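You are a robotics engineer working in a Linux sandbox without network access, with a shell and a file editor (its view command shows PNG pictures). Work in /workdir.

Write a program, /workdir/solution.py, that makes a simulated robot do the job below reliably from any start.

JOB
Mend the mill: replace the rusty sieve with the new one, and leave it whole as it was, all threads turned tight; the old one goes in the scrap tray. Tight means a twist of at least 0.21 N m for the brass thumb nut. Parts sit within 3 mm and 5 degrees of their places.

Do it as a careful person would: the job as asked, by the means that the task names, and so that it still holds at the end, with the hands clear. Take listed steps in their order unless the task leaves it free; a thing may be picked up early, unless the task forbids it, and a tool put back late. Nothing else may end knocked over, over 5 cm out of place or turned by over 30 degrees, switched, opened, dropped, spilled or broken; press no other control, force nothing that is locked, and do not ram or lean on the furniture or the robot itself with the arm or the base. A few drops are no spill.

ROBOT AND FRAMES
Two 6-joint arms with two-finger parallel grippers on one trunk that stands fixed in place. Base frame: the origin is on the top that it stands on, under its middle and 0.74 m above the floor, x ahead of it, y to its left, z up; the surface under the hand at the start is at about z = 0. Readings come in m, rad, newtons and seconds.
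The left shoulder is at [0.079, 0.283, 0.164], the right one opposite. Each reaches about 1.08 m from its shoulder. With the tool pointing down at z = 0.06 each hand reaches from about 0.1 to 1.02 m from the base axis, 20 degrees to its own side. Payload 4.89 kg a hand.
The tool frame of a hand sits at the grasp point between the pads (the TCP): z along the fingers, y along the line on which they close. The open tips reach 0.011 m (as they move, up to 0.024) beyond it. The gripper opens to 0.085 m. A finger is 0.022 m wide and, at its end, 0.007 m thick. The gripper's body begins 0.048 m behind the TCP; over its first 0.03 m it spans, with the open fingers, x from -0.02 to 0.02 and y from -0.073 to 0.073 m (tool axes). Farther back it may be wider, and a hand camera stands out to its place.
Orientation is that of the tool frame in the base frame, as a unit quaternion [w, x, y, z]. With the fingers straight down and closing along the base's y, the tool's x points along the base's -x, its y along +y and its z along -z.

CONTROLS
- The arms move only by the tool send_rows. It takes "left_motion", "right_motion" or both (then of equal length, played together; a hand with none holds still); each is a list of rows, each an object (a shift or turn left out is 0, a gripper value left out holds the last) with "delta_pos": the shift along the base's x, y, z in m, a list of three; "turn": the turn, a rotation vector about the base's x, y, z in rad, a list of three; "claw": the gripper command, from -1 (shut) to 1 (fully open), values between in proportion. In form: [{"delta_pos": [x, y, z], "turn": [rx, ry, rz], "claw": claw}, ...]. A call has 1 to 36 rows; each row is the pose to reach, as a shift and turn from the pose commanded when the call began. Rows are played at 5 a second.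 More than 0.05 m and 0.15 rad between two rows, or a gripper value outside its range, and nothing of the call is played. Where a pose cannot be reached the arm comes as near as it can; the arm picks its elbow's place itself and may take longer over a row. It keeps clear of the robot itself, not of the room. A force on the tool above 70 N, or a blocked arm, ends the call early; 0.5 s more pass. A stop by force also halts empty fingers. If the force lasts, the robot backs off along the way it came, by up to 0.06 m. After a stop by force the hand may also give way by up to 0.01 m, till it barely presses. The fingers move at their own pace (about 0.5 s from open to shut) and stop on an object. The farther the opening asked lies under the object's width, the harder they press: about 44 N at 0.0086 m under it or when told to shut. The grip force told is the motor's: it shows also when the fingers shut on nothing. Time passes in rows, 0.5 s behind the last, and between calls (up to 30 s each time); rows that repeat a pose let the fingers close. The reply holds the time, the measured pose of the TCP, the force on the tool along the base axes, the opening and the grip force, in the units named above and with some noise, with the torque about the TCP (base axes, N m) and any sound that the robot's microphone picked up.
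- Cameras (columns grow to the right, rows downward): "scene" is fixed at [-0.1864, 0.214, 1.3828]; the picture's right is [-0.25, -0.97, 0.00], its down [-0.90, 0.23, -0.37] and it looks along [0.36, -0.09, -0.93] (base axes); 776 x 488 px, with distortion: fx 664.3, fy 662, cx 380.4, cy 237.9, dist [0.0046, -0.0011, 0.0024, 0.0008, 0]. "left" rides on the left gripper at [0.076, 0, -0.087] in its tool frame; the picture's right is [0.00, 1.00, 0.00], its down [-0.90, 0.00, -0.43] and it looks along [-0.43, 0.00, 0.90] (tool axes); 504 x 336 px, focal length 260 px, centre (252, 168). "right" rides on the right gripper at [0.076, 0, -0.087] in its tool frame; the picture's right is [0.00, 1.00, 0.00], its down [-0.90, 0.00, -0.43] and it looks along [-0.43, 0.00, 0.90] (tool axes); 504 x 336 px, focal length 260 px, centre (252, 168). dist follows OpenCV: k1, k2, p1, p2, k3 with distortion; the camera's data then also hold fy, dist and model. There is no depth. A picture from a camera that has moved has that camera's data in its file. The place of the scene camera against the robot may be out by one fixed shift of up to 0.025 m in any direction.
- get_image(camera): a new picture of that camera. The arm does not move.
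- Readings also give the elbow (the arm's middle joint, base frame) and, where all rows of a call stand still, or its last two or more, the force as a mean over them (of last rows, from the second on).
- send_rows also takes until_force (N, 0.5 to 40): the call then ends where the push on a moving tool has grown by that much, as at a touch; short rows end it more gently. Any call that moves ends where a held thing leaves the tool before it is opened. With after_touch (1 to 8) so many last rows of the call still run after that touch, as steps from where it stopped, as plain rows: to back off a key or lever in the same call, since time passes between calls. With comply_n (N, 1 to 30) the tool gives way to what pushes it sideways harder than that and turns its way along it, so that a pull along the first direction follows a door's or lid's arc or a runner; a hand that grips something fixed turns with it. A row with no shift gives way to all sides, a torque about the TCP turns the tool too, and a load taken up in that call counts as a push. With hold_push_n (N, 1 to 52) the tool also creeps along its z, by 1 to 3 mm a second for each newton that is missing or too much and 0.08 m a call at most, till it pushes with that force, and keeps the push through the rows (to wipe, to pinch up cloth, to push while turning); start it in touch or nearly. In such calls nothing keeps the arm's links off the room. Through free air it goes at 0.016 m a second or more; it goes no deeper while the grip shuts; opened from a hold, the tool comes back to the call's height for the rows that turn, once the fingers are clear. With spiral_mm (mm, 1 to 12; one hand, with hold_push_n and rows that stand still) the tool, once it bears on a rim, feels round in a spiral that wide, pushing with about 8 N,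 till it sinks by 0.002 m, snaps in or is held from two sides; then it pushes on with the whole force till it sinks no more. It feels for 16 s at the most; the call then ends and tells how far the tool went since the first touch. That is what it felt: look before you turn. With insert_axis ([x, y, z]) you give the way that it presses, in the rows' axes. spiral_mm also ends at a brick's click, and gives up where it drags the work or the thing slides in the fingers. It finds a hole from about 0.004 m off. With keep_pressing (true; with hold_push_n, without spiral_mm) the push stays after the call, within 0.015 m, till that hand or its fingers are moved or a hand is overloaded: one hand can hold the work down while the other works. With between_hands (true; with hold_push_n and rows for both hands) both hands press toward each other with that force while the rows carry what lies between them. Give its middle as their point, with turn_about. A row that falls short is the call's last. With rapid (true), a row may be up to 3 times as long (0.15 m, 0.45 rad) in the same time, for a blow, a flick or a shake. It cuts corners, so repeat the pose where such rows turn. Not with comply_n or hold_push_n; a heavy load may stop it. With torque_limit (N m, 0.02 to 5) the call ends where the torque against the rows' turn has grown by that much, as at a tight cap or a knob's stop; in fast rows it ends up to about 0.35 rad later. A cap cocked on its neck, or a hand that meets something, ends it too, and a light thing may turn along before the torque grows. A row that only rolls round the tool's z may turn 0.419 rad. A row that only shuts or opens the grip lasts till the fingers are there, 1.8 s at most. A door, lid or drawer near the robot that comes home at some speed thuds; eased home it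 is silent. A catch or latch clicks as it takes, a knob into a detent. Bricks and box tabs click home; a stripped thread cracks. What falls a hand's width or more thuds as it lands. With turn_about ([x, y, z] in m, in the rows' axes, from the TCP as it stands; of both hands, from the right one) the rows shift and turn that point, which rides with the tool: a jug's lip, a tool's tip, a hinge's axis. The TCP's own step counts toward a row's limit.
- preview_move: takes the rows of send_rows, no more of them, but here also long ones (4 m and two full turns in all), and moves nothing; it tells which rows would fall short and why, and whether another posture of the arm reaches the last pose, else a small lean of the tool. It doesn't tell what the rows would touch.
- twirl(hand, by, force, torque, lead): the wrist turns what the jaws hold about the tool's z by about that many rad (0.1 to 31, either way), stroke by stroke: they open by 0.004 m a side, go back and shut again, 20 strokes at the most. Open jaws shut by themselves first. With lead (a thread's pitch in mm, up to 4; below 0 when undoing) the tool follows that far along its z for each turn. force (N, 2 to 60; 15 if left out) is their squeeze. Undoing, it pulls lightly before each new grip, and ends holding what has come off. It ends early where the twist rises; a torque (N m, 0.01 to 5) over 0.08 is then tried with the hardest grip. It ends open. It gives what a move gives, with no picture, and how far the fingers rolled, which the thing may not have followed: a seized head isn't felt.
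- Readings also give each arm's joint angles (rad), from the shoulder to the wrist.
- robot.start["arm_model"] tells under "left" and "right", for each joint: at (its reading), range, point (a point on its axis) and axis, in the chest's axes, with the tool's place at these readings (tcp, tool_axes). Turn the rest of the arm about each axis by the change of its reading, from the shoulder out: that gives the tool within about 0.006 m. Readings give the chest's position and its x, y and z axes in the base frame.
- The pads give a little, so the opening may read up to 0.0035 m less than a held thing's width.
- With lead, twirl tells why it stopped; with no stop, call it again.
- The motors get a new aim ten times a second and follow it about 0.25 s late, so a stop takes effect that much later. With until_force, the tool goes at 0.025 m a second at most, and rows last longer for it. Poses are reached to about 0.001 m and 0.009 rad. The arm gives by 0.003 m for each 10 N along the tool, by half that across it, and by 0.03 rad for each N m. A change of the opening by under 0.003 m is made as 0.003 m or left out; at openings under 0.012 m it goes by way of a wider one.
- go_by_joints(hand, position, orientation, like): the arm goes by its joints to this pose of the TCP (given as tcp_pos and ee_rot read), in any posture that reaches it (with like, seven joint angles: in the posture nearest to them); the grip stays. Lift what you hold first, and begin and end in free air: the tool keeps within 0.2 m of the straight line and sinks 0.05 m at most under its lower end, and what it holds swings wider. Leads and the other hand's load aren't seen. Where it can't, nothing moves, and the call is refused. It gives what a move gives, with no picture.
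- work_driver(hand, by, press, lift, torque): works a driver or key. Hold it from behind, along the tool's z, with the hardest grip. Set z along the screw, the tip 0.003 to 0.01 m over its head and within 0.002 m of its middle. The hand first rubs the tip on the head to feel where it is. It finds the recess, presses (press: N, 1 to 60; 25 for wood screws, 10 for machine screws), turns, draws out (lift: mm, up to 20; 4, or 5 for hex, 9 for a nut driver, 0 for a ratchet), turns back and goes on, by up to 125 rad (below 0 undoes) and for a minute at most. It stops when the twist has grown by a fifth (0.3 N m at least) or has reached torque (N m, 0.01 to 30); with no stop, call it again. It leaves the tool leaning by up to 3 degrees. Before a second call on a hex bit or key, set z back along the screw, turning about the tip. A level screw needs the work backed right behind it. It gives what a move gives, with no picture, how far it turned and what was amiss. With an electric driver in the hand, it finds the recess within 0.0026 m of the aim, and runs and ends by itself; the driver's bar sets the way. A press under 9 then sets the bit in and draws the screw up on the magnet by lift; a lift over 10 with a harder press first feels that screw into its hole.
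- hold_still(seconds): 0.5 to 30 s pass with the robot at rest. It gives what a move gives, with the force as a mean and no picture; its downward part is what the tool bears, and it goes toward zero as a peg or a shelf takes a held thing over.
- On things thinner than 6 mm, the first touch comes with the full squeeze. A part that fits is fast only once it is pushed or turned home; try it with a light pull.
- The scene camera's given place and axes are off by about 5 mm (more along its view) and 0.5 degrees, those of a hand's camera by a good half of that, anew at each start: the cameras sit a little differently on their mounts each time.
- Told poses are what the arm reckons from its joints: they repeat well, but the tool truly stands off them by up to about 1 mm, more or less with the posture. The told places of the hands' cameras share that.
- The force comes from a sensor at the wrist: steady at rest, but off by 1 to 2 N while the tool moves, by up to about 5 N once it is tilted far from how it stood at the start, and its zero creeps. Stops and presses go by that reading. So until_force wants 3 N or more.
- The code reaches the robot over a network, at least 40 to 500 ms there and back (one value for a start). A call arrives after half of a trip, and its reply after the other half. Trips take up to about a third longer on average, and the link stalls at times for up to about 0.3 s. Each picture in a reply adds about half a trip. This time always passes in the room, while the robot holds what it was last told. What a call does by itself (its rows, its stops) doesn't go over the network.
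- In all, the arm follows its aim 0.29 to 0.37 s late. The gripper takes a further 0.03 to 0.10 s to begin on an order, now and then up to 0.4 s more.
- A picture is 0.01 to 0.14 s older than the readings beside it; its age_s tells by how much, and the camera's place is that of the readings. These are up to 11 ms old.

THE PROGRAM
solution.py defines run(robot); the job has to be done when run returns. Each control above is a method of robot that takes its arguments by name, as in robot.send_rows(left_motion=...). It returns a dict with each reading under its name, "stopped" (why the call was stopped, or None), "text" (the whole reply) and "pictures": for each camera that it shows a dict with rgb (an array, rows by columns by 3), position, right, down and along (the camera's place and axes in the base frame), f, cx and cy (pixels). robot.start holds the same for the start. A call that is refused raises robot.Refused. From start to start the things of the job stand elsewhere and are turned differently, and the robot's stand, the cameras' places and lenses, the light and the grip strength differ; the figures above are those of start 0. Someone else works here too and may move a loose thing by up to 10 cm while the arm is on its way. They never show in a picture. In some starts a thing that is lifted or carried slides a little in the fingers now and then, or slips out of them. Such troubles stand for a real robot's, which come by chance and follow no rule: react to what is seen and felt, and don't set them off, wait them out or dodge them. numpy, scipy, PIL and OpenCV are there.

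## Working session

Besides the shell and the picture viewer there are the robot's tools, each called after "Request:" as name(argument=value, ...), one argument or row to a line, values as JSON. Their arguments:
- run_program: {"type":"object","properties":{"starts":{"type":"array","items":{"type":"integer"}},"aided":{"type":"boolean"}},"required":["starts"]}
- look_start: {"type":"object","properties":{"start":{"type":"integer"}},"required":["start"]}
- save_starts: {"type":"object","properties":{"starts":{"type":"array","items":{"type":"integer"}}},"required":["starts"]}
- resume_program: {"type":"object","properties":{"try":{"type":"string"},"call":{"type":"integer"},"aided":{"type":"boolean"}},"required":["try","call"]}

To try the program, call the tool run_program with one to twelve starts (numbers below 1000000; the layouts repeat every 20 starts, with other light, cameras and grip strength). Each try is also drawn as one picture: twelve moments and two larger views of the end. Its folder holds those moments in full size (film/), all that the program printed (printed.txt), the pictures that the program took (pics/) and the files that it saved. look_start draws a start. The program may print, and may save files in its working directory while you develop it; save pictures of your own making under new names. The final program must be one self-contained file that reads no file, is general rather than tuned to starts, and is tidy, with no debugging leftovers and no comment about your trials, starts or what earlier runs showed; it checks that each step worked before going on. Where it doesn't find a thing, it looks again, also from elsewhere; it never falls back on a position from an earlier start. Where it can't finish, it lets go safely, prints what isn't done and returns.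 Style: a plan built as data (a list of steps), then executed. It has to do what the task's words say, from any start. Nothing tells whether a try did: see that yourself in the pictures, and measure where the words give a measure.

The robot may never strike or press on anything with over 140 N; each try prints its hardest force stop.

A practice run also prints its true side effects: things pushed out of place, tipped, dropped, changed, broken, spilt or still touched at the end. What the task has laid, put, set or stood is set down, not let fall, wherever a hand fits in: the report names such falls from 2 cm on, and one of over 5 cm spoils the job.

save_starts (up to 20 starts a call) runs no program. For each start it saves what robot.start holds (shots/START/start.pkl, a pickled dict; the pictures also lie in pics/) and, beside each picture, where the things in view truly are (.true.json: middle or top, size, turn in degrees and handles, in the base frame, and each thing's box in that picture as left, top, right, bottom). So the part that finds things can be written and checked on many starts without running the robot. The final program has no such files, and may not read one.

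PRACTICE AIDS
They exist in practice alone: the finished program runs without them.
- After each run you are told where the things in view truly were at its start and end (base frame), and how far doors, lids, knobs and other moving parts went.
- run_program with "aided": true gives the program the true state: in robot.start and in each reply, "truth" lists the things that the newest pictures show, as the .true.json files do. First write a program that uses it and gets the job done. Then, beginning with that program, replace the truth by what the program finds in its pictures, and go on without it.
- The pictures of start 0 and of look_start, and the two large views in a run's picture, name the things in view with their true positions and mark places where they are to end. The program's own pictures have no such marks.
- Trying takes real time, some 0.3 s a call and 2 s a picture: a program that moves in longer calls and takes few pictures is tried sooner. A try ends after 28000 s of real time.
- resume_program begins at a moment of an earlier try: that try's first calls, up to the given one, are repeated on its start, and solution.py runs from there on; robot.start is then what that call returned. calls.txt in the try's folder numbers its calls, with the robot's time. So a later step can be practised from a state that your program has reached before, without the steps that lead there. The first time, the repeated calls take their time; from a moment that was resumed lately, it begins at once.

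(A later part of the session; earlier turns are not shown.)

```bash
cd /workdir; cat src/60_job.py
```

```text
# ---------------------------------------------------------------- the job

LOOKS = [(-30, 25), (-135, 0), (-15, 0), (105, 0)]      # yaw from the middle of the wrist's range, and lean
SLANTS = [(yaw, -25) for yaw in (0, 120, -120, 60, -60, 150, -150, 90, -90, 30, -30)]
LOOKOUTS = [(0.30, 0.0), (0.35, -0.25), (0.35, 0.25), (0.55, 0.0)]
SURE = 0.45             # the least merit of a match that is believed
MILL_SURE = 0.6         # the same for the mill
FOUND = 0.55            # the same for a lost part, which may lie anywhere and any way up
CERTAIN = 0.7           # with this merit, the search for a lost part goes no further
WRIST_SWING = 2.6       # rad to either side in a stroke on the nut
NUT_TORQUE = 0.33       # N m, well over the 0.21 that count as tight
ATTEMPTS = 8            # at each step of the plan


class Job:
    def __init__(self, robot):
        self.robot, self.room = robot, Room()
        self.places = self.room.places
        self.left, self.right = self.arms = Arm(robot, 'left'), Arm(robot, 'right')
        self.holder = None          # the arm that holds the mill by its handle
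        self.lost = set()           # things that have to be looked for
        self.brought = {}           # for each part, the goal at which it was last set down and seen
        self.crank_yaw = None
        self.setbacks = 0           # troubles in the present step
        self.chance = np.random.default_rng(0)

    # -------- looking

    def arm_for(self, point):
        return self.left if point[1] > self.room.mill.p[1] + 0.03 and self.holder is not self.left else self.right

    def use(self, arm):
        for other in self.arms:
            if other not in (arm, self.holder):
                other.park()

    def view(self, arm):
        picture = self.robot.get_image(camera=arm.side)['pictures'][arm.side]
        return View(picture, arm.pose, arm.width, arm.mount, self.places.get(MILL))

    def look(self, arm, pose):
        self.use(arm)
        arm.travel(pose, width=0.085)
        return self.view(arm)

    def look_round(self, arm, point, distance, looks=LOOKS):
        """Pictures of the point from those sides that show it, each from as near to distance as there is room."""
        self.use(arm)
        cloud = self.room.cloud()
        for look in looks:
            poses = (arm.looking_at(point, distance + extra, *look) for extra in np.arange(0, 0.2, 0.03))
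            pose = next((pose for pose in poses if hand_gap(
                Pose.stack([pose + rise * UP for rise in (0, 0.04, 0.08)]), 0.085, cloud, BOARD_Z) > 0.02), None)
            if (pose and past_bowl(self.room.mill, pose(arm.eye.p), point)
                    and arm.reaches([pose.at_height(max(pose.z, SAFE_Z)), pose])):
                yield self.look(arm, pose)

    def screen(self, view, shape):
        """Mask those pieces of other things that may hide the part or be taken for it."""
        for other, pose in self.places.items():
            for points in other.screens if other is not shape and other not in self.lost else ():
                view.mask(pose(points))
        return view

    def find_mill(self):
        for x, y in LOOKOUTS:
            arm, point = self.left if y > 0 else self.right, np.array([x, y, 0])
            view = self.look(arm, arm.looking_at(point, 0.48, *LOOKS[0]))
            match = search(MILL, [view], Pose(point), (0.15, 0.24, 0))
            note('mill', MILL, match)  #DEV
            if match.merit > MILL_SURE:
                self.places[MILL], self.room.origin = match.pose, match.pose.p
                return
        raise Trouble('the mill was not found')

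    def check_mill(self):
        """See that the mill still stands, and follow it if it was moved."""
        centre = self.room.mill(RIM_Z * UP)
        for view in self.look_round(self.right, centre, 0.38):
            match = search(MILL, [view], self.room.mill, (0.12, 0.12, 0))
            note('mill', MILL, match)  #DEV
            if match.merit > MILL_SURE:
                if level_distance(match.pose.p, centre) > 0.008:
                    self.room.shift_mill(match.pose.p)
                    self.sight_handle([view])
                return
        raise Trouble('the mill does not stand where it stood')

    def calibrate(self, side):
        """Find how the hand's camera truly sits, from pictures of the mill taken from all round."""
        arm = getattr(self, side)
        views = list(self.look_round(arm, self.room.mill(0.145 * UP), 0.182))
        if len(views) < 3:
            raise Trouble('the mill can not be looked at from all round')
        mill = search(MILL, views, self.room.mill, (0.012, 0.012, 0)).pose

        def scene(numbers):
            for view in views:
                view.camera = view.told @ Pose().nudged(numbers[:6])
            pose = mill + [*numbers[6:], 0]
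            return [(view, shape, pose + shape.seat * UP) for view in views for shape in (MILL, NUT)]

        numbers = snap(scene, [0.003, 0.003, 0.004, 0.005, 0.005, 0.005, 0.003, 0.003], (12, 8, 5, 4, 3, 2, 2))
        mill = scene(numbers)[0][2]
        crank = search(CRANK, views, mill + CRANK.seat * UP, (0, 0, 0), yaws=range(0, 360, 2))
        note(f'calib {np.round(numbers * 1000, 1)}', MILL, Match(mill, merits(MILL, views, Pose.stack([mill]))[0]))  #DEV
        note('calib', CRANK, crank)  #DEV
        if min(merits(MILL, views, Pose.stack([mill]))[0], crank.merit) < SURE:
            raise Trouble('the pictures of the mill do not agree')
        arm.mount, self.crank_yaw = numbers[:6], crank.pose.yaw
        self.places.update({MILL: mill, CRANK: crank.pose})
        for shape in (NUT, OLD_SIEVE):
            self.places[shape] = Pose(mill(shape.seat * UP))

    def sight_handle(self, views):
        """Turn the model of the mill so that its x points to the red handle. Tells whether that was seen."""
        degrees = np.arange(0, 360, 0.25)
        points = self.room.mill.p + polar(np.arange(0.14, 0.19, 0.005)[:, None], degrees, HANDLE_Z)
        red = np.max([view.tint('red', points)[0] for view in views], 0).mean(0)
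        weights = np.maximum(red - red.max() / 2, 0) * (np.abs(wrap(degrees - degrees[red.argmax()])) < 15)
        if red.max() > 0.6:
            self.places[MILL] = upright(self.room.mill.p, bearing(weights @ polar(1, degrees)))
        note(f'handle {red.max():.2f}', MILL, Match(self.places[MILL], 0))  #DEV
        return red.max() > 0.6

    def sight_tray(self, view, centre, half):
        rough = search(TRAY, [view], Pose([*centre[:2], TRAY_FLOOR_Z]), half, yaws=range(0, 90, 15))
        match = search(TRAY, [view], rough.pose, (0.012, 0.012, 0), yaws=range(-12, 13, 3))
        note('tray', TRAY, match)  #DEV
        if match.merit > SURE:
            self.places[TRAY] = match.pose
        return match.merit > SURE

    def survey(self):
        """Find the mill's handle, the tray and the new sieve."""
        views = []
        for view in self.look_round(self.left, self.room.origin + (0.03, 0, RIM_Z), 0.385):
            views.append(view)
            if TRAY not in self.places:
                self.sight_tray(view, self.room.origin, (0.15, 0.33, 0))
            if self.sight_handle(views) and TRAY in self.places:
                break
        else:
            raise Trouble('the tray or the handle of the mill was not found')
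        match = search(NEW_SIEVE, views, Pose(self.room.origin + BOARD_Z * UP), (0.2, 0.33, 0))
        note('survey', NEW_SIEVE, match)  #DEV
        self.places[NEW_SIEVE] = match.pose
        if match.merit < SURE:
            self.lost.add(NEW_SIEVE)
            self.locate(NEW_SIEVE)

    def confirm(self, arm, shape, needed=True):
        """Check the part's place in a new picture, if it shows there, and better it."""
        view, pose = self.view(arm), self.places[shape]
        on_post, level = self.room.on_post(pose), pose.tilt < 0.1
        if not on_post:
            self.screen(view, shape)
        if view.sees(view.outline(shape, pose)[0]).mean() < 0.35:
            note('confirm: hidden')  #DEV
            return
        if level:
            match = search(shape, [view], pose, (0.012, 0.012, 0), range(-24, 25, 4) if shape.yaw_shows else (0,))
        else:
            match = refine(shape, [view], [pose], [0.001] * 3 + [0.015] * 3)
        note('confirm', shape, match)  #DEV
        if match.merit > SURE:
            if on_post:
                self.room.shift_mill(match.pose.p)
            self.places[shape] = match.pose
        elif needed and (level and not on_post or match.merit < 0.6 * SURE):
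            self.lost.add(shape)
            raise Trouble(f'the {shape.name} is not where it was expected')

    def glimpses(self, shape, point, distance):
        looks = self.look_round(self.arm_for(point), point, distance, LOOKS + SLANTS)
        return [self.screen(view, shape) for view in islice(looks, 4)]

    def seek(self, shape, point):
        """The best match of the part round the point, hunted for from afar and then from near by."""
        views = self.glimpses(shape, point, 0.27)
        if len(views) < 2:
            return Match(Pose(), 0.0)
        match = hunt(shape, views, np.array([*point[:2], 0.08]), (0.18, 0.18, 0.08), self.chance)
        note('hunt far', shape, match)  #DEV
        if match.merit < SURE:
            return match
        self.places[shape], middle, reach = match.pose, match.pose(shape.middle), 0.012 + 0.6 * shape.size
        near = self.glimpses(shape, middle, 0.12 + reach)
        views += near
        match = max(hunt(shape, views, middle, (reach,) * 3, self.chance) for _ in range(2))
        note('hunt near', shape, match)  #DEV
        stood = self.room.stood(shape, match.pose)
        return Match(search(shape, views, stood, (0, 0, 0)).pose if stood else match.pose, match.merit * bool(near))

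    def locate(self, shape):
        """Look for a lost part: where it was last, then in the mill, all over the board, and under the mill."""
        if shape not in self.lost:
            return
        mill, last = self.room.mill, self.places[shape].at_height(0.0)
        points = [np.array([*last(shape.middle)[:2], RIM_Z]), mill(RIM_Z * UP),
                  *(self.room.origin + (0.08, y, RIM_Z) for y in (-0.2, 0.2)),
                  *mill(polar(0.06, np.array([60, 180, 300]), 0.02))]
        if level_distance(points[0], points[1]) < 0.06:
            del points[1]
        best = Match(last, FOUND)
        for point in points:
            self.places[shape] = best.pose
            best = max(best, self.seek(shape, point))
            if best.merit > CERTAIN:
                break
        self.places[shape] = best.pose
        if best.pose is last:
            raise Trouble(f'the {shape.name} was not found')
        self.lost.remove(shape)

    # -------- goals: each gives the poses in which a part may be put down

    def aside(self, shape, beside=0.0):
        yaws = self.crank_yaw + ALL_ROUND
        return Pose.stack([upright(spot, yaw) for spot in self.room.free_spots(shape, beside) for yaw in yaws])

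    def tray(self, shape):
        centre = self.places[TRAY].p
        for view in self.look_round(self.arm_for(centre), centre, 0.38):
            if self.sight_tray(view, centre, (0.12, 0.12, 0)):
                return Pose.stack([upright(self.places[TRAY].p, yaw) for yaw in ALL_ROUND])
        raise Trouble('the scrap tray was not found')

    def post(self, shape):
        place = self.room.mill((shape.seat + THREAD_LENGTH * (shape is NUT)) * UP)
        return Pose.stack([upright(place, yaw) for yaw in ([self.crank_yaw] if shape is CRANK else ALL_ROUND)])

    # -------- choosing

    def options(self, shape, rests, holds):
        """The (arm, grip) holds, each with each of its rests, handiest first. Setbacks shuffle them somewhat."""
        pose, options = self.places[shape], []
        for arm, grip in holds:
            take = pose @ grip.entry
            cost = 0.0 if arm.load else grip.effort(pose) + arm.strain(take) + 0.4 * arm.parked
            if cost < np.inf:
                places = rests(grip)
                leave = places @ grip.tool
                costs = (cost + arm.strain(leave) + np.abs(arm.yaw_of(leave) - arm.yaw_of(take)) / 900
                         + 2 * level_distance(places.p, pose.p)
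                         + 0.3 * max(self.setbacks - 1, 0) * self.chance.random())
                options += [(costs[k], arm, grip, places, k) for k in np.flatnonzero(costs < np.inf)]
        return [option[1:] for option in sorted(options, key=lambda option: option[0])]

    def choices(self, shape, rests, holds):
        """The (arm, grip, rest) for which there is room and reach, roomiest and handiest first."""
        pose, options = self.places[shape], self.options(shape, rests, holds)

        def approach(arm, grip):
            standoff = (pose @ grip.entry).backed(STANDOFF)
            return [] if arm.load else [standoff.at_height(max(standoff.z, SAFE_Z)), standoff, pose @ grip.entry]

        @lru_cache(None)
        def fitted(grip, play):
            return grip if grip.hoists else replace(grip, play=play)

        @lru_cache(None)
        def room(arm, grip):
            return np.inf if arm.load else self.room.grip_room(arm, shape, grip)

        @lru_cache(None)
        def gets(arm, grip):
            self.use(arm)
            return arm.load or arm.reaches(approach(arm, grip))

        for margin, play in ((0.005, 0.018), (0.002, 0.018), (0.0005, 0.010)):
            takes = ((arm, fitted(grip, play), places[k]) for arm, grip, places, k in options
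                     if room(arm, fitted(grip, play)) > margin and gets(arm, grip))
            moves = ((arm, grip, rest) for arm, grip, rest in islice(takes, 600)
                     if self.room.grip_room(arm, shape, grip, rest) > margin)
            for arm, grip, rest in islice(moves, 30):
                start, leave = grip.hoisted(shape, pose) @ grip.tool, rest @ grip.tool
                way = self.room.way(arm, Load(shape, grip, grip.tool.inverse), start, rest)
                if way and arm.reaches([*approach(arm, grip), *way[0], way[1], leave, leave.backed(STANDOFF)]):
                    note(f'choose {arm.side} margin {margin} thick {grip.thickness} cost {grip.cost:.2f} take {arm.yaw_of(start):.0f}/{180 - start.tilt:.0f} leave {arm.yaw_of(leave):.0f}/{180 - leave.tilt:.0f} exits {len(way[0])}', shape, Match(rest, 0))  #DEV
                    yield arm, grip, rest

    def choose_aside(self, shape, holds):
        """Choose a move to a free spot that leaves the part upright, or else as near to upright as may be.
        Left on its side, its top points away from the mill; left upside down, it lies at an end of the board.
        Either way there is then room to stand it up."""
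        for tilt in shape.rest_tilts:
            spots = self.aside(shape, beside=0.21 * (tilt > 150))

            def rests(grip):
                tipped = Pose(r=turn(unit(np.cross(grip.tool.r[:, 2], -UP)), tilt))
< truncated lines 292-357 >
        self.convey(arm, rest)
        if goal is Job.post:
            self.thread(arm, rest)
        else:
            self.set_down(arm, (rest @ arm.load.pose.inverse).z)
        self.release(arm)
        if level:
            self.places[shape] = upright([*self.places[shape].p[:2], rest.z], self.places[shape].yaw)
            self.confirm(arm, shape)
        else:
            self.lost.add(shape)
            self.locate(shape)
        if self.places[shape].tilt < 0.1:
            self.brought[shape] = goal

    def set_down(self, arm, z):
        """Lower the load till it is borne, as is expected with the TCP at z."""
        arm.move(arm.aim.at_height(min(arm.aim.z, z + 0.035)), 0.02)
        arm.move(arm.aim.at_height(min(arm.aim.z, z + 0.010)), 0.005, until_force=4)
        for _ in range(4):
            before = arm.pose.z
            arm.move(arm.aim.at_height(z - 0.013), 0.002, until_force=3.5)
            if arm.pose.z < z + 0.003 or arm.pose.z > before - 0.002:
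                return

    def sight_load(self, arm):
        """See whether the load has slid in the fingers. Gives the picture, with the load masked."""
        view, load = self.view(arm), arm.load
        expected = arm.pose @ load.pose
        held = search(load.shape, [view], expected + -0.012 * UP, (0.002, 0.002, 0.018),
                      range(-12, 13, 4) if load.shape.yaw_shows else (0,), height_doubt=0.003)
        note(f'held {np.round((held.pose.p - expected.p) * 1000, 1)}', load.shape, held)  #DEV
        if held.merit > SURE and np.linalg.norm(held.pose(load.shape.middle) - expected(load.shape.middle)) > 0.003:
            load.pose = arm.pose.inverse @ held.pose
        view.mask((arm.pose @ load.pose)(load.shape.body))
        return view

    def sight_post(self, arm):
        """With the load hovering over the post, see just where both are."""
        view = self.sight_load(arm)
        mill = search(MILL, [view], self.room.mill, (0.015, 0.015, 0))
        if mill.merit < SURE:
            raise Trouble('the mill is not where it was expected')
        self.room.shift_mill(mill.pose.p)
        shapes = [shape for shape in self.room.assembly() if shape is not arm.load.shape]
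        shift = snap(lambda numbers: [(view, shape, self.places[shape] + [*numbers, 0]) for shape in shapes],
                     [0.003, 0.003], (6, 4, 3, 2, 2))
        self.room.shift_mill(self.room.mill.p + [*shift, 0])
        note('hover', MILL, Match(self.room.mill, mill.merit))  #DEV

    def thread(self, arm, rest):
        """Slip the load over the post, down to its rest."""
        arm.move(arm.aim + -HEADROOM * UP, 0.005, until_force=4)
        for _ in range(3):
            hover = arm.aim
            self.sight_post(arm)
            held = arm.pose @ arm.load.pose
            twist = turn(UP, wrap(rest.yaw - held.yaw) * arm.load.shape.yaw_shows)
            seated = Pose(self.room.mill(rest.z * UP) + twist @ (arm.pose.p - held.p), twist @ arm.aim.r)
            above = seated + (POST_TOP + 0.005 - rest.z) * UP
            arm.go(above, 0.01)
            arm.trim(above)
            if arm.sink(seated.z):
                return
            self.lift(arm, [arm.aim.at_height(hover.z + 0.004)])
        raise Trouble(f'the {arm.load.shape.name} does not go onto the post')

    def release(self, arm):
        load, arm.load = arm.load, None
        self.places[load.shape] = arm.pose @ load.pose
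        arm.jaws(load.grip.opening)
        arm.move(arm.aim.backed(STANDOFF), 0.015)

    def abandon(self, arm):
        """Let go of the load where it is. It will have to be looked for."""
        shape = arm.load.shape
        self.lost.add(shape)
        self.release(arm)
        return shape

    def lay_aside(self, arm):
        shape = arm.load.shape
        self.places[shape] = arm.aim @ arm.load.grip.tool.inverse
        self.carry(arm, self.choose_aside(shape, [(arm, arm.load.grip)])[2], Job.aside)

    def advance(self, shape, goal):
        """One move of the part: to its goal or, where it has to be stood up or got clear first, to the board."""
        holds, choice = list(product(self.arms, shape.grips)), None
        if goal is not Job.aside and self.places[shape].tilt < 0.1:
            rests = goal(self, shape)
            choice = next(self.choices(shape, lambda grip: rests, holds), None)
        arm, grip, rest = choice or self.choose_aside(shape, holds)
        self.take(arm, shape, grip)
        self.carry(arm, rest, goal if choice else Job.aside)

    def tip_nut_off(self, bearer, over_bowl):
        """Lift the part onto which the nut has fallen, tip the nut off it into the bowl or onto the board,
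        and lay the part aside."""
        pose = self.places[bearer]
        brink = polar(0.055, bearing(pose.inverse(self.places[NUT](NUT.middle))), -0.003)
        pivot = Pose(-0.015 * UP if over_bowl else -brink)
        tips = [Pose(r=turn(unit(np.cross(UP, brink)), degrees)) @ pivot for degrees in range(0, 61, 6)]
        if over_bowl:
            spots = Pose.stack([upright(self.room.mill((POST_TOP + 0.045) * UP), pose.yaw + yaw) for yaw in ALL_ROUND])
        else:
            spots = self.aside(bearer)
            spots = spots[self.room.clearance(bearer, (spots @ pivot)(bearer.body)).min(1) > 0.02]
        for arm, grip, rest in self.choices(bearer, lambda grip: spots @ tips[-1], product(self.arms, bearer.grips)):
            spot = rest @ tips[-1].inverse
            if self.room.way(arm, Load(bearer, grip, grip.tool.inverse), pose @ grip.tool, spot @ pivot):
                break
        else:
            raise NoRoom(f'there is no room to tip the nut off the {bearer.name}')
        self.take(arm, bearer, grip)
        self.lost.add(NUT)
        self.convey(arm, spot @ pivot)
        if not over_bowl:
            self.places[NUT] = spot
        if not arm.move(spot @ pivot @ arm.load.pose.inverse, 0.01, until_force=5):
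            arm.go(arm.aim + 0.004 * UP)
        level = arm.aim
        tools = [level @ arm.load.pose @ pivot.inverse @ tip @ arm.load.pose.inverse for tip in tips]
        arm.send(tools + tools[-1:] * 5, until_force=8)
        arm.go(arm.aim + 0.03 * UP, 0.005)
        arm.go(level + 0.08 * UP, 0.01)
        self.lay_aside(arm)

    def fish_out_nut(self, bearer):
        """Get the nut out of the bowl: with the fingers where they have room, else on the part that it lies on.
        A nut on its edge would roll off the crank on the way, so it is first tipped down onto the sieve."""
        if self.setbacks < ATTEMPTS / 2:
            with suppress(NoRoom):
                return self.advance(NUT, Job.aside)
        self.tip_nut_off(bearer, over_bowl=bearer is CRANK and abs(self.places[NUT].tilt - 90) < 65)

    def bring(self, shape, goal):
        """Take the part to its goal, and first see to what stands in the way of that."""
        for _ in range(8):
            if self.brought.get(shape) is goal:
                return
            self.locate(shape)
            pose, topmost = self.places[shape], max(self.room.assembly(), key=lambda part: part.seat)
            missing = [part for part in (NEW_SIEVE, CRANK)
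                       if part.seat < shape.seat and self.brought.get(part) is not Job.post]
            if shape is NUT and pose.z < RIM_Z and self.room.in_bowl(NUT, pose) and topmost not in (MILL, NUT):
                self.fish_out_nut(topmost)
            elif goal is Job.post and missing:
                self.bring(shape, Job.aside)
                self.bring(missing[0], Job.post)
            else:
                self.advance(shape, goal)
        if self.brought.get(shape) is not goal:
            raise Trouble(f'the {shape.name} could not be brought into place')

    def scrap(self, shape):
        """Bring the part to the scrap tray, and see that it lies inside."""
        self.bring(shape, Job.tray)
        self.tray(shape)
        if not self.room.in_tray(self.places[shape](shape.body)):
            del self.brought[shape]
            raise Trouble(f'the {shape.name} does not lie inside the tray')

    # -------- the thumb nut

    def hold_handle(self):
        arm = self.left if self.room.mill.r[1, 0] > 0 else self.right

        def tool():
            return Pose(self.room.mill((0.168, 0, HANDLE_Z)), pointing_down(self.room.mill.yaw - 180, -20)).backed(0.008)

        self.use(arm)
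        arm.travel(tool().backed(0.055), width=0.055)
        if not self.sight_handle([self.view(arm)]):
            raise Trouble('the handle is not where it was expected')
        arm.go(tool().backed(0.055), 0.01)
        arm.go(tool(), 0.01, until_force=5)
        self.holder = arm
        arm.jaws(0.020)
        if not 0.0205 < arm.width < 0.030:
            raise Trouble('the fingers did not get the handle')

    def free_handle(self):
        arm, self.holder = self.holder, None
        if arm:
            arm.jaws(0.05)
            arm.move(arm.aim.backed(0.06), 0.02)
            arm.park()

    def grip_nut(self, yaw):
        """Hold the mill with one hand and grip the nut from above with the other."""
        self.hold_handle()
        arm, nut = self.right if self.holder is self.left else self.left, self.places[NUT]
        tool = Pose(nut.p + 0.028 * UP, pointing_down(arm.middle_yaw + yaw))
        grip = Grip(nut.inverse @ tool, 0.032, 0.0)
        self.take(arm, NUT, grip)
        return arm

    def regrip_nut(self, arm, wrist):
        load, arm.load = arm.load, None
        self.places[NUT] = arm.pose @ load.pose
        arm.jaws(0.042)
        arm.roll(wrist - arm.wrist)
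        arm.jaws(load.grip.squeeze)
        arm.load = Load(NUT, load.grip, load.grip.tool.inverse)

    def unscrew(self):
        self.locate(NUT)
        if not self.room.on_post(self.places[NUT]):
            return
        arm = self.grip_nut(-130)
        lead = PITCH / (2 * np.pi)
        arm.roll(-0.6, pace=0.12, advance=-0.6 * lead)
        for _ in range(14):
            angle = -WRIST_SWING - arm.wrist
            arm.roll(angle, advance=angle * lead)
            low = arm.aim
            if (low @ arm.load.pose).z > NUT.seat + 0.6 * THREAD_LENGTH:
                if arm.move(low + 0.005 * UP, 0.001, until_force=3):
                    self.free_handle()
                    self.lay_aside(arm)
                    return
                arm.go(low)
            self.regrip_nut(arm, WRIST_SWING)
        self.release(arm)
        raise Trouble('the nut does not come off')

    def screw(self):
        self.locate(NUT)
        if not self.room.on_post(self.places[NUT]):
            self.brought.pop(NUT, None)
            self.bring(NUT, Job.post)
        arm = self.grip_nut(145)
        arm.move(arm.aim + -0.002 * UP, 0.001, until_force=3)
        for _ in range(12):
            angle, left = WRIST_SWING - arm.wrist, (arm.aim @ arm.load.pose).z - NUT.seat
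            advance = np.clip(angle * PITCH / (2 * np.pi), 0, max(left + 0.001, 0))
            if not arm.roll(angle, 0.4 if left > 0.0025 else 0.2, advance, torque_limit=0.15):
                break
            self.regrip_nut(arm, -WRIST_SWING)
        load, arm.load = arm.load, None
        tight = any('rose to the torque' in arm.twirl(by=3.0, force=30, torque=NUT_TORQUE, lead=PITCH * 1000)
                    for _ in range(3))
        self.places[NUT] = upright((arm.pose @ load.pose).p)
        arm.jaws(load.grip.opening)
        arm.move(arm.aim.backed(STANDOFF), 0.015)
        self.free_handle()
        if not tight:
            raise Trouble('the nut does not get tight')

    def inspect(self):
        """See that the crank and the nut sit at their heights."""
        views = list(self.look_round(self.right, self.room.mill(0.145 * UP), 0.182, LOOKS[1:]))
        for shape in (NUT, CRANK):
            seated = upright(self.room.mill(shape.seat * UP), self.crank_yaw)
            match = search(shape, views, seated, (0.006, 0.006, 0.009), range(-30, 31, 5) if shape.yaw_shows else (0,), 0.003)
            note('inspect', shape, match)  #DEV
            if match.merit < SURE or abs(match.pose.z - shape.seat) > 0.003:
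                raise Trouble(f'the {shape.name} is not seated')

    # -------- getting clear

    def let_go(self):
        """After a trouble: put down what is held, and take the hands away from the work."""
        for arm in self.arms:
            if arm is self.holder:
                continue
            if arm.load and arm.grips(arm.load.grip) and not self.holder:
                with suppress(Trouble):
                    self.lay_aside(arm)
            if arm.load:
                if arm.grips(arm.load.grip):
                    with suppress(Trouble):
                        arm.move(arm.aim.at_height(0.02), 0.004, until_force=4)
                self.abandon(arm)
            elif arm.aim.z < SAFE_Z - 0.002:
                arm.jaws(max(arm.width + 0.008, 0.038))
                arm.move(arm.aim.backed(STANDOFF), 0.01, until_force=8)
            arm.rise()
        self.free_handle()

    def park(self):
        for arm in sorted(self.arms, key=lambda arm: -np.linalg.norm(arm.aim.p - arm.home.p)):
            arm.park()


PLAN = [
    ('clear the view', Job.park),
    ('find the mill', Job.find_mill),
    ('sight in the right camera', Job.calibrate, 'right'),
    ('sight in the left camera', Job.calibrate, 'left'),
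    ('find the handle, the tray and the new sieve', Job.survey),
    ('unscrew the thumb nut', Job.unscrew),
    ('lay the thumb nut aside', Job.bring, NUT, Job.aside),
    ('lay the crank aside', Job.bring, CRANK, Job.aside),
    ('put the rusty sieve in the scrap tray', Job.scrap, OLD_SIEVE),
    ('seat the new sieve', Job.bring, NEW_SIEVE, Job.post),
    ('put the crank back', Job.bring, CRANK, Job.post),
    ('put the thumb nut on the post', Job.bring, NUT, Job.post),
    ('screw the thumb nut tight', Job.screw),
    ('inspect the mill', Job.inspect),
    ('take the hands away', Job.park),
]


def attempt(job, title, action, *arguments):
    """Do one step of the plan, starting it anew after each trouble. Tells whether it got done."""
    for job.setbacks in range(ATTEMPTS):
        try:
            if job.setbacks and MILL in job.places:
                job.check_mill()
            action(job, *arguments)
            return True
        except (Trouble, job.robot.Refused) as trouble:
            print(f'{title}: {trouble}')
            note(f'!!!!! {title}: {trouble}')  #DEV
            with suppress(Trouble, job.robot.Refused):
                job.let_go()
    return False


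def run(robot):
    robot = Spy(robot)  #DEV
    job = Job(robot)
    spy_on(job)  #DEV
    for number, step in enumerate(PLAN):
        note(f'===== {step[0]}')  #DEV
        if not attempt(job, *step):
            with suppress(Trouble, robot.Refused):
                job.park()
            print('Not done:', '; '.join(title for title, *_ in PLAN[number:]))
            return
    print('The mill is mended.')
```

```bash
cd /workdir; sed -n 283,362p src/60_job.py; cat src/40_arm.py
```

```text
    def choose_aside(self, shape, holds):
        """Choose a move to a free spot that leaves the part upright, or else as near to upright as may be.
        Left on its side, its top points away from the mill; left upside down, it lies at an end of the board.
        Either way there is then room to stand it up."""
        for tilt in shape.rest_tilts:
            spots = self.aside(shape, beside=0.21 * (tilt > 150))

            def rests(grip):
                tipped = Pose(r=turn(unit(np.cross(grip.tool.r[:, 2], -UP)), tilt))
                places = spots @ (tipped + [*-tipped(shape.middle * UP)[:2], -tipped(shape.body)[:, 2].min()])
                if tilt > 150:
                    return places[level_distance(places.p, self.places[shape].p) > 0.04]
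                outward = places.r[:, 1, 2] * np.sign(places.p[:, 1] - self.room.mill.p[1])
                return places[outward > 0.6] if tilt > 80 else places

            for choice in self.choices(shape, rests if tilt else lambda grip: spots, holds):
                return choice
        raise NoRoom(f'there is no room to move the {shape.name}')

    # -------- handling

    def take(self, arm, shape, grip):
        def entry():
            return self.places[shape] @ grip.entry

        self.use(arm)
        for least_height in (SAFE_Z, 0.0):
            standoff = entry().backed(STANDOFF)
            arm.travel(standoff.at_height(max(standoff.z, least_height)), grip.opening)
            self.confirm(arm, shape)
        arm.trim(entry().backed(STANDOFF))
        self.brought.pop(shape, None)
        self.lost.add(shape)
        if arm.move(entry(), 0.01, until_force=5):
            arm.trim(entry())
        if np.linalg.norm(arm.pose.p - entry().p) > 0.004:
            raise Trouble(f'the fingers did not get to the {shape.name}')
        if grip.hoists:
            self.places[shape] = grip.hoisted(shape, self.places[shape])
            arm.go(self.places[shape] @ grip.tool, 0.004, until_force=6)
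        arm.jaws(grip.squeeze)
        if not arm.grips(grip):
            raise Trouble(f'the fingers did not get the {shape.name}')
        self.lost.remove(shape)
        self.confirm(arm, shape, needed=grip.hoists)
        arm.load = Load(shape, grip, arm.pose.inverse @ self.places[shape])

    def lift(self, arm, poses):
        """Draw the load out along the poses. Where it binds or takes the mill along, go back and yield sideways."""
        shift, stops, before = np.zeros(3), 0, arm.force
        for pose in poses:
            start = arm.aim + -shift
            while not arm.move(pose + shift, 0.005, until_force=5) or arm.force[2] < before[2] - 4.5:
                note(f'lift binds {arm.force - before}')  #DEV
                stops += 1
                shift += np.clip(0.0003 * (arm.force - before), -0.002, 0.002) * (1, 1, 0)
                arm.move(start + shift, 0.005, until_force=10)
                if stops > 4:
                    raise Trouble(f'the {self.abandon(arm).name} is stuck')

    def convey(self, arm, rest):
        """Take the load to above its rest. It is looked at once it is up, and lifted further if it has slid."""
        for _ in range(4):
            way = self.room.way(arm, arm.load, arm.aim, rest)
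            if not way:
                break
            if len(way[0]) == 1 and way[0][0].z < arm.aim.z + 0.005:
                return arm.go(way[1], 0.03)
            self.lift(arm, way[0])
            self.sight_load(arm)
        raise Trouble(f'there is no way for the {arm.load.shape.name}')

    def carry(self, arm, rest, goal):
        """Take the load to its rest, put it down there and let go. If it was or is tilted, it is looked at anew."""
        shape, level = arm.load.shape, max((arm.pose @ arm.load.pose).tilt, rest.tilt) < 3
        self.convey(arm, rest)
        if goal is Job.post:
            self.thread(arm, rest)
        else:
            self.set_down(arm, (rest @ arm.load.pose.inverse).z)
# ---------------------------------------------------------------- the arms

SAFE_Z = 0.215      # with the TCP this high, the hand is clear of all things of the job
STANDOFF = 0.04     # the last stretch to a grip runs along the fingers
HEADROOM = 0.02     # a load is carried this much higher than needed, in case it slides in the fingers
WRIST_RADIUS = 0.065

# The palm, the body of the gripper, its plug, its camera and the wrist, as boxes in the tool frame.
HAND_BOXES = np.array([((-0.020, -0.038, -0.078), (0.020, 0.038, -0.048)),
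                       ((-0.030, -0.038, -0.100), (0.030, 0.038, -0.078)),
                       ((-0.038, -0.038, -0.200), (0.038, 0.038, -0.100)),
                       ((-0.055, -0.018, -0.122), (-0.030, 0.018, -0.085)),
                       ((0.030, -0.015, -0.135), (0.098, 0.015, -0.084)),
                       ((-0.070, -0.070, -0.320), (0.070, 0.070, -0.190))])


def hand_gap(tools, width, cloud, floor=-np.inf):
    """The least distance that the hand, at any of the tool poses, keeps from the cloud and the floor."""
    boxes = np.vstack([finger_boxes(width), HAND_BOXES])
    local = tools.inverse(cloud).reshape(-1, 3)
    local = local[np.abs(local[:, :2]).max(1) < 0.13]
    gaps = [np.linalg.norm(np.maximum(np.maximum(low - local, local - high), 0), axis=1).min(initial=0.03)
            for low, high in boxes]
    return min(*gaps, tools(np.vstack([corners_of(box) for box in boxes]))[..., 2].min() - floor)


class Trouble(Exception):
    """Something did not go as it should. The step may be tried again."""


class NoRoom(Trouble):
    """No grip on the part has room. Nothing was moved."""


@dataclass
class Load:
    shape: Shape
    grip: Grip
    pose: Pose      # in the tool frame


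class Arm:
    """One arm: its last readings, the pose that it was told to take, and its moves."""

    def __init__(self, robot, side):
        self.robot, self.side, self.sign = robot, side, 1 if side == 'left' else -1
        self.read(robot.start)
        self.aim = self.pose
        self.eye = self.pose.inverse @ told_camera(robot.start['pictures'][side])
        self.mount = np.zeros(6)
        self.load = None
        self.base = np.array(robot.start['arm_model'][side]['point'][0])
        self.middle_yaw = -30 * self.sign
        self.home = Pose((0.42, 0.42 * self.sign, 0.36), DOWNWARD)

    def read(self, reply):
        w, *vector = reply[f'{self.side}_ee_rot']
        self.pose = Pose(reply[f'{self.side}_tcp_pos'], Rotation.from_quat([*vector, w]).as_matrix())
        self.width = reply[f'{self.side}_width']
        self.force = np.array(reply[f'{self.side}_contact_force'])
        self.wrist = -self.sign * reply[f'{self.side}_joint angles'][6]

    def yaw_of(self, tools):
        """The hand's turn about the vertical, counted the way round that the wrist can go."""
        r = tools.r @ DOWNWARD
        yaw = bearing((r[..., 0, 0] + r[..., 1, 1], r[..., 1, 0] - r[..., 0, 1]))
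        return self.middle_yaw + wrap(yaw - self.middle_yaw)

    def wrist_joints(self, tools):
        """The middles of the three joints of the wrist."""
        along = tools.r[..., 2]
        last = tools.p - 0.242 * along
        aside = np.degrees(np.arcsin(0.134 / np.maximum(level_distance(last, self.base), 0.134)))
        axis = polar(1, bearing((last - self.base).T) + self.sign * aside + 90)
        middle = last - 0.100 * unit(np.cross(along, axis))
        return np.array([middle + 0.127 * self.sign * axis, middle, last])

    def strain(self, tools):
        """How awkward the tool poses are for this arm."""
        lean, twist = 180 - tools.tilt, np.abs(self.yaw_of(tools) - self.middle_yaw)
        nearest, _, lowest = self.wrist_joints(tools).min(0).T
        cost = ((np.maximum(lean - 30, 0) / 30) ** 2 + 0.3 * (twist / 150) ** 2 - 2 * self.sign * tools.p[..., 1]
                + 20 * np.maximum(0.08 - nearest, 0))
        return np.where((lean > 70) | (twist > 150) | (lowest < BOARD_Z + WRIST_RADIUS), np.inf, cost)

    def route(self, start, goal, step, sweep=8):
        """Poses that lead from start to goal, at most step and sweep degrees apart."""
        yaws = np.array([self.yaw_of(start), self.yaw_of(goal)])
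        leans = rotation_vector(turn(UP, -yaws) @ np.array([start.r, goal.r]) @ DOWNWARD)
        angle = np.ptp(yaws) + np.degrees(np.linalg.norm(leans[1] - leans[0]))
        count = int(np.ceil(max(np.linalg.norm(goal.p - start.p) / step, angle / sweep, 1)))
        shares = np.linspace([1, 0], [0, 1], count + 1)[1:]
        return list(Pose(shares @ [start.p, goal.p], turn(UP, shares @ yaws) @ rotation(shares @ leans) @ DOWNWARD))

    def rows(self, poses):
        rows, last = [], np.zeros(3)
        for pose in poses:
            short = rotation_vector(pose.r @ self.aim.r.T)
            last = min(short, short - 2 * np.pi * unit(short), key=lambda vector: np.linalg.norm(vector - last))
            rows.append({'delta_pos': (pose.p - self.aim.p).tolist(), 'turn': last.tolist()})
        return rows

    def reaches(self, waypoints):
        legs = zip([self.aim, *waypoints], waypoints)
        rows = self.rows([pose for start, goal in legs for pose in self.route(start, goal, 0.3, 45)])
        try:
            return 'every row is in reach' in self.robot.preview_move(**{f'{self.side}_motion': rows})['text']
        except self.robot.Refused:
            return False

    def send(self, poses, width=None, **options):
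        """Play the poses as one call. Tells whether the last one was reached."""
        claw = {} if width is None else {'claw': float(np.clip(2 * width / 0.085 - 1, -1, 1))}
        reply = self.robot.send_rows(**{f'{self.side}_motion': [row | claw for row in self.rows(poses)]}, **options)
        self.read(reply)
        miss = self.pose.inverse @ poses[-1]
        arrived = not (reply['stopped'] or 'hold_push_n' in options or np.linalg.norm(miss.p) > 0.008
                       or np.linalg.norm(rotation_vector(miss.r)) > 0.1)
        self.aim = poses[-1] if arrived else self.pose
        if self.load and ('left the tool' in (reply['stopped'] or '') or not self.grips(self.load.grip)):
            raise Trouble(f'the {self.load.shape.name} slipped out of the fingers')
        return arrived

    def grips(self, grip):
        return max(grip.thickness - 0.0055, 0.0005) < self.width < grip.thickness + 0.005

    def move(self, goal, step=0.04, width=None, **options):
        """Go straight to the goal. Tells whether it was reached."""
        poses = self.route(self.aim, goal, step) + [goal]
        return all(self.send(poses[first:first + 36], width, **options) for first in range(0, len(poses), 36))

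    def go(self, goal, step=0.04, width=None, **options):
        if not self.move(goal, step, width, **options):
            raise Trouble(f'the {self.side} hand was held up on its way')

    def rise(self):
        if self.aim.z < SAFE_Z - 0.002:
            self.move(self.aim.at_height(SAFE_Z), 0.03)

    def travel(self, goal, width=None):
        """Up to the safe height, across, and warily down to the goal."""
        self.rise()
        self.go(goal.at_height(max(goal.z, SAFE_Z)), width=width)
        if goal.z < SAFE_Z:
            self.go(goal, 0.01, until_force=6)

    @property
    def parked(self):
        return np.linalg.norm(self.aim.p - self.home.p) < 0.02

    def park(self):
        if not self.parked:
            self.travel(self.home)

    def trim(self, goal):
        """Take out what the arm misses the goal by."""
        if level_distance(self.pose.p, goal.p) > 0.0005:
            self.aim = Pose(self.pose.p, self.aim.r)
            self.go(goal, 0.01)

    def sink(self, z):
        """Lower the load along the post till the TCP is at z, feeling round for the hole where it bears on a rim."""
        for attempt in range(9):
            before = self.pose.z
            self.move(self.aim.at_height(z - 0.007), 0.003, until_force=6 if attempt else 3.5)
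            note(f'sink above seat {(self.pose.z - z) * 1000:.1f}')  #DEV
            if self.pose.z < z + 0.0045:
                return True
            if self.pose.z > before - 0.001:
                self.send([self.aim] * 5, hold_push_n=5, spiral_mm=4, insert_axis=[0, 0, -1])
                if self.pose.z > before - 0.003:
                    break
        return False

    def jaws(self, width):
        self.send([self.aim], width)

    def roll(self, angle, pace=0.4, advance=0.0, **options):
        """Turn about the fingers' axis by angle (rad, clockwise from above) while advancing along it."""
        shares = np.linspace(0, 1, 2 + int(abs(angle) / pace))[1:]
        return self.send([self.aim @ Pose(advance * share * UP, rotation(angle * share * UP)) for share in shares],
                         **options)

    def twirl(self, **options):
        reply = self.robot.twirl(hand=self.side, **options)
        self.read(reply)
        self.aim = self.pose
        return reply['text']

    def looking_at(self, point, distance, yaw, lean):
        """The tool pose that shows the point in the middle of the camera's picture."""
        axes = pointing_down(self.middle_yaw - self.sign * yaw, lean)
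        return Pose(point - axes @ self.eye(distance * UP), axes)
```

```bash
cd /workdir; cat dev/drop_real.py; cat dev/u15.py; cat dev/u10.py; cat dev/sh.sh
```

```text
# ---- dev: deliberate drops after a random way from lift-off
import hashlib as _h
_D = {'rng': None, 'plan': None, 'left': None}
_carry, _send = Job.carry, Arm.send
def _dcarry(self, arm, rest, goal):
    if _D['rng'] is None:
        r = _D['rng'] = np.random.default_rng(int(_h.md5(self.robot.start['pictures']['scene']['rgb'].tobytes()).hexdigest()[:8], 16))
        keys = [('thumb nut', 'off'), ('crank', 'off'), ('rusty sieve', 'off'), ('new sieve', 'on'), ('crank', 'on'), ('thumb nut', 'on')]
        _D['plan'] = {keys[k]: round(r.uniform(0.04, 0.22), 3) for k in r.choice(6, 2, replace=False, p=WEIGHTS)}; note(f"DROP plan {_D['plan']}")
    key = (arm.load.shape.name, 'on' if self.room.on_post(rest) else 'off')
    _D['left'] = _D['plan'].pop(key, None); _D['key'] = key
    try: _carry(self, arm, rest, goal)
    finally: _D['left'] = None
def _dsend(self, poses, width=None, **options):
    if _D['left'] is not None and self.load:
        for i, P in enumerate(poses):
            prev = poses[i - 1] if i else self.aim; d = np.linalg.norm(P.p - prev.p)
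            if d > _D['left']:
                s = _D['left'] / d; _D['left'] = None
                _send(self, poses[:i] + [Pose(prev.p + s * (P.p - prev.p), P.r)] * 2, width, **options)
                note(f"DROP {_D['key']} at {np.round((self.pose @ self.load.pose).p * 1000)}")
                _send(self, [self.aim], self.load.grip.thickness + 0.008)
            _D['left'] -= d
    return _send(self, poses, width, **options)
Job.carry, Arm.send = _dcarry, _dsend
WEIGHTS = [0.1, 0.25, 0.15, 0.15, 0.25, 0.1]
ATTEMPTS = 6
exec(open('/workdir/dev/u4.py').read().split("if __name__")[0])
# lying cranks all over the right half of the board; natural rest poses are taken from runs
import re
rng=np.random.default_rng(int(sys.argv[1]))
from scipy.spatial import ConvexHull
B=CRANK.body; hull=ConvexHull(B); com=np.array([0.008,0,0.040])
def settle(R):
    n=R.T@-UP
    for _ in range(3000):
        h=(B-com)@n; w=np.exp((h-h.max())/0.0003); p=((B-com)*w[:,None]).sum(0)/w.sum(); n=unit(n-0.3*(p-n*(p@n)))
    return Rotation.align_vectors([-UP],[n])[0].as_matrix()
for k in range(int(sys.argv[2])):
    j=fakejob(); o=j.room.origin; j.places[OLD_SIEVE]=Pose(j.places[TRAY].p); j.places[NEW_SIEVE]=Pose(o+0.048*UP); j.places[NUT]=Pose(o+[0.12,-0.11,0.012])
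    while True:
        R=turn(UP,rng.uniform(0,360))@settle(Rotation.random(1,rng).as_matrix()[0]); P=Pose(r=R); xy=np.array([0.13,-0.23])+rng.normal(size=2)*0.045
        P=P+np.r_[o[:2]+xy-P(com)[:2],BOARD_Z-P(B)[:,2].min()]
        if P.tilt>5 and cKDTree(j.room.cloud(CRANK)).query(P(B))[0].min()>0.004 and (P(B)[:,0]-o[0]-0.25-0.37*P(B)[:,2]).max()<0: break
    j.places[CRANK]=P; show(j,f'{np.round(xy*1000)} tilt {P.tilt:.0f} dir {bearing(P.r[:,2]):.0f}',CRANK); sys.stdout.flush()
exec(open('/workdir/dev/u4.py').read().split("if __name__")[0])
import re
SH={'mill':MILL,'crank':CRANK,'thumb nut':NUT,'rusty sieve':OLD_SIEVE,'new sieve':NEW_SIEVE,'scrap tray':TRAY}
def state(run,pat,k=0):
    L=open(f'/workdir/runs/{run}/log.txt').read().split('\n'); i=[n for n,l in enumerate(L) if pat in l][k]
    f=next(l for l in L[i:] if ' picture ' in l).split()[-1]; v=loadview(f'/workdir/runs/{run}/{f}.pkl')
    j=fakejob(); j.places.update({SH[k]:P for k,P in v.places.items()}); j.room.origin=j.room.mill.p; return j
def plan(j,tag,shape):
    t=time.time()
    try: arm,g,rest=j.choose_aside(shape,H(j,shape))
    except Trouble: print(tag,'FAIL',f'{time.time()-t:.0f}s'); return
    P=j.places[shape]; a=P@g.entry; rv=P.r@rotation_vector(g.hoist.r); h=np.linalg.norm(rv)
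    e=(g.hoist@g.tool).inverse; depth=np.round(np.linalg.norm(g.entry((0,0,0.0235))[:2]),4)
    print(tag,arm.side,f'tilt {P.tilt:.0f} hoist {np.degrees(h):.0f} off {np.degrees(np.arcsin(min(1,abs(rv[2])/max(h,1e-9)/np.sin(np.radians(P.tilt))))):.0f} cost {g.cost:.2f} entry {arm.yaw_of(a):.0f}/{180-a.tilt:.0f} rest {rest.tilt:.0f} room {j.room.grip_room(arm,shape,g)*1000:.1f} {time.time()-t:.0f}s',flush=True)
if __name__=='__main__':
    for run,shape,k in (('44',NEW_SIEVE,0),('46',NEW_SIEVE,1),('47',NEW_SIEVE,0),('49',OLD_SIEVE,0),('51',NEW_SIEVE,0),('48',NEW_SIEVE,0),('45',NEW_SIEVE,0),('46',OLD_SIEVE,0)):
        plan(state('022_start'+run,'thick 0.004',k),run,shape)
# show RUN PATTERN LINES [occurrence] [width]
show(){ awk -v p="$2" 'index($0,p){c++} c>='${4:-1}'{print; if(++n>='$3')exit}' /workdir/runs/$1/log.txt | grep -v " picture \| preview " | sed 's/stopped in row \([0-9]*\) ([a-z]* hand): /STOP\1 /; s/ cpu=[0-9]*//; s/until_force/uf/; s/  */ /g' | cut -c1-${5:-150}; }
stars(){ grep '^\*' /workdir/runs/$1/log.txt | awk -v p="$2" 'index($0,p){c++} c>=1{print; if(++n>='$3')exit}' | sed 's/ cpu=[0-9]*//; s/  */ /g' | cut -c1-${4:-150}; }
```

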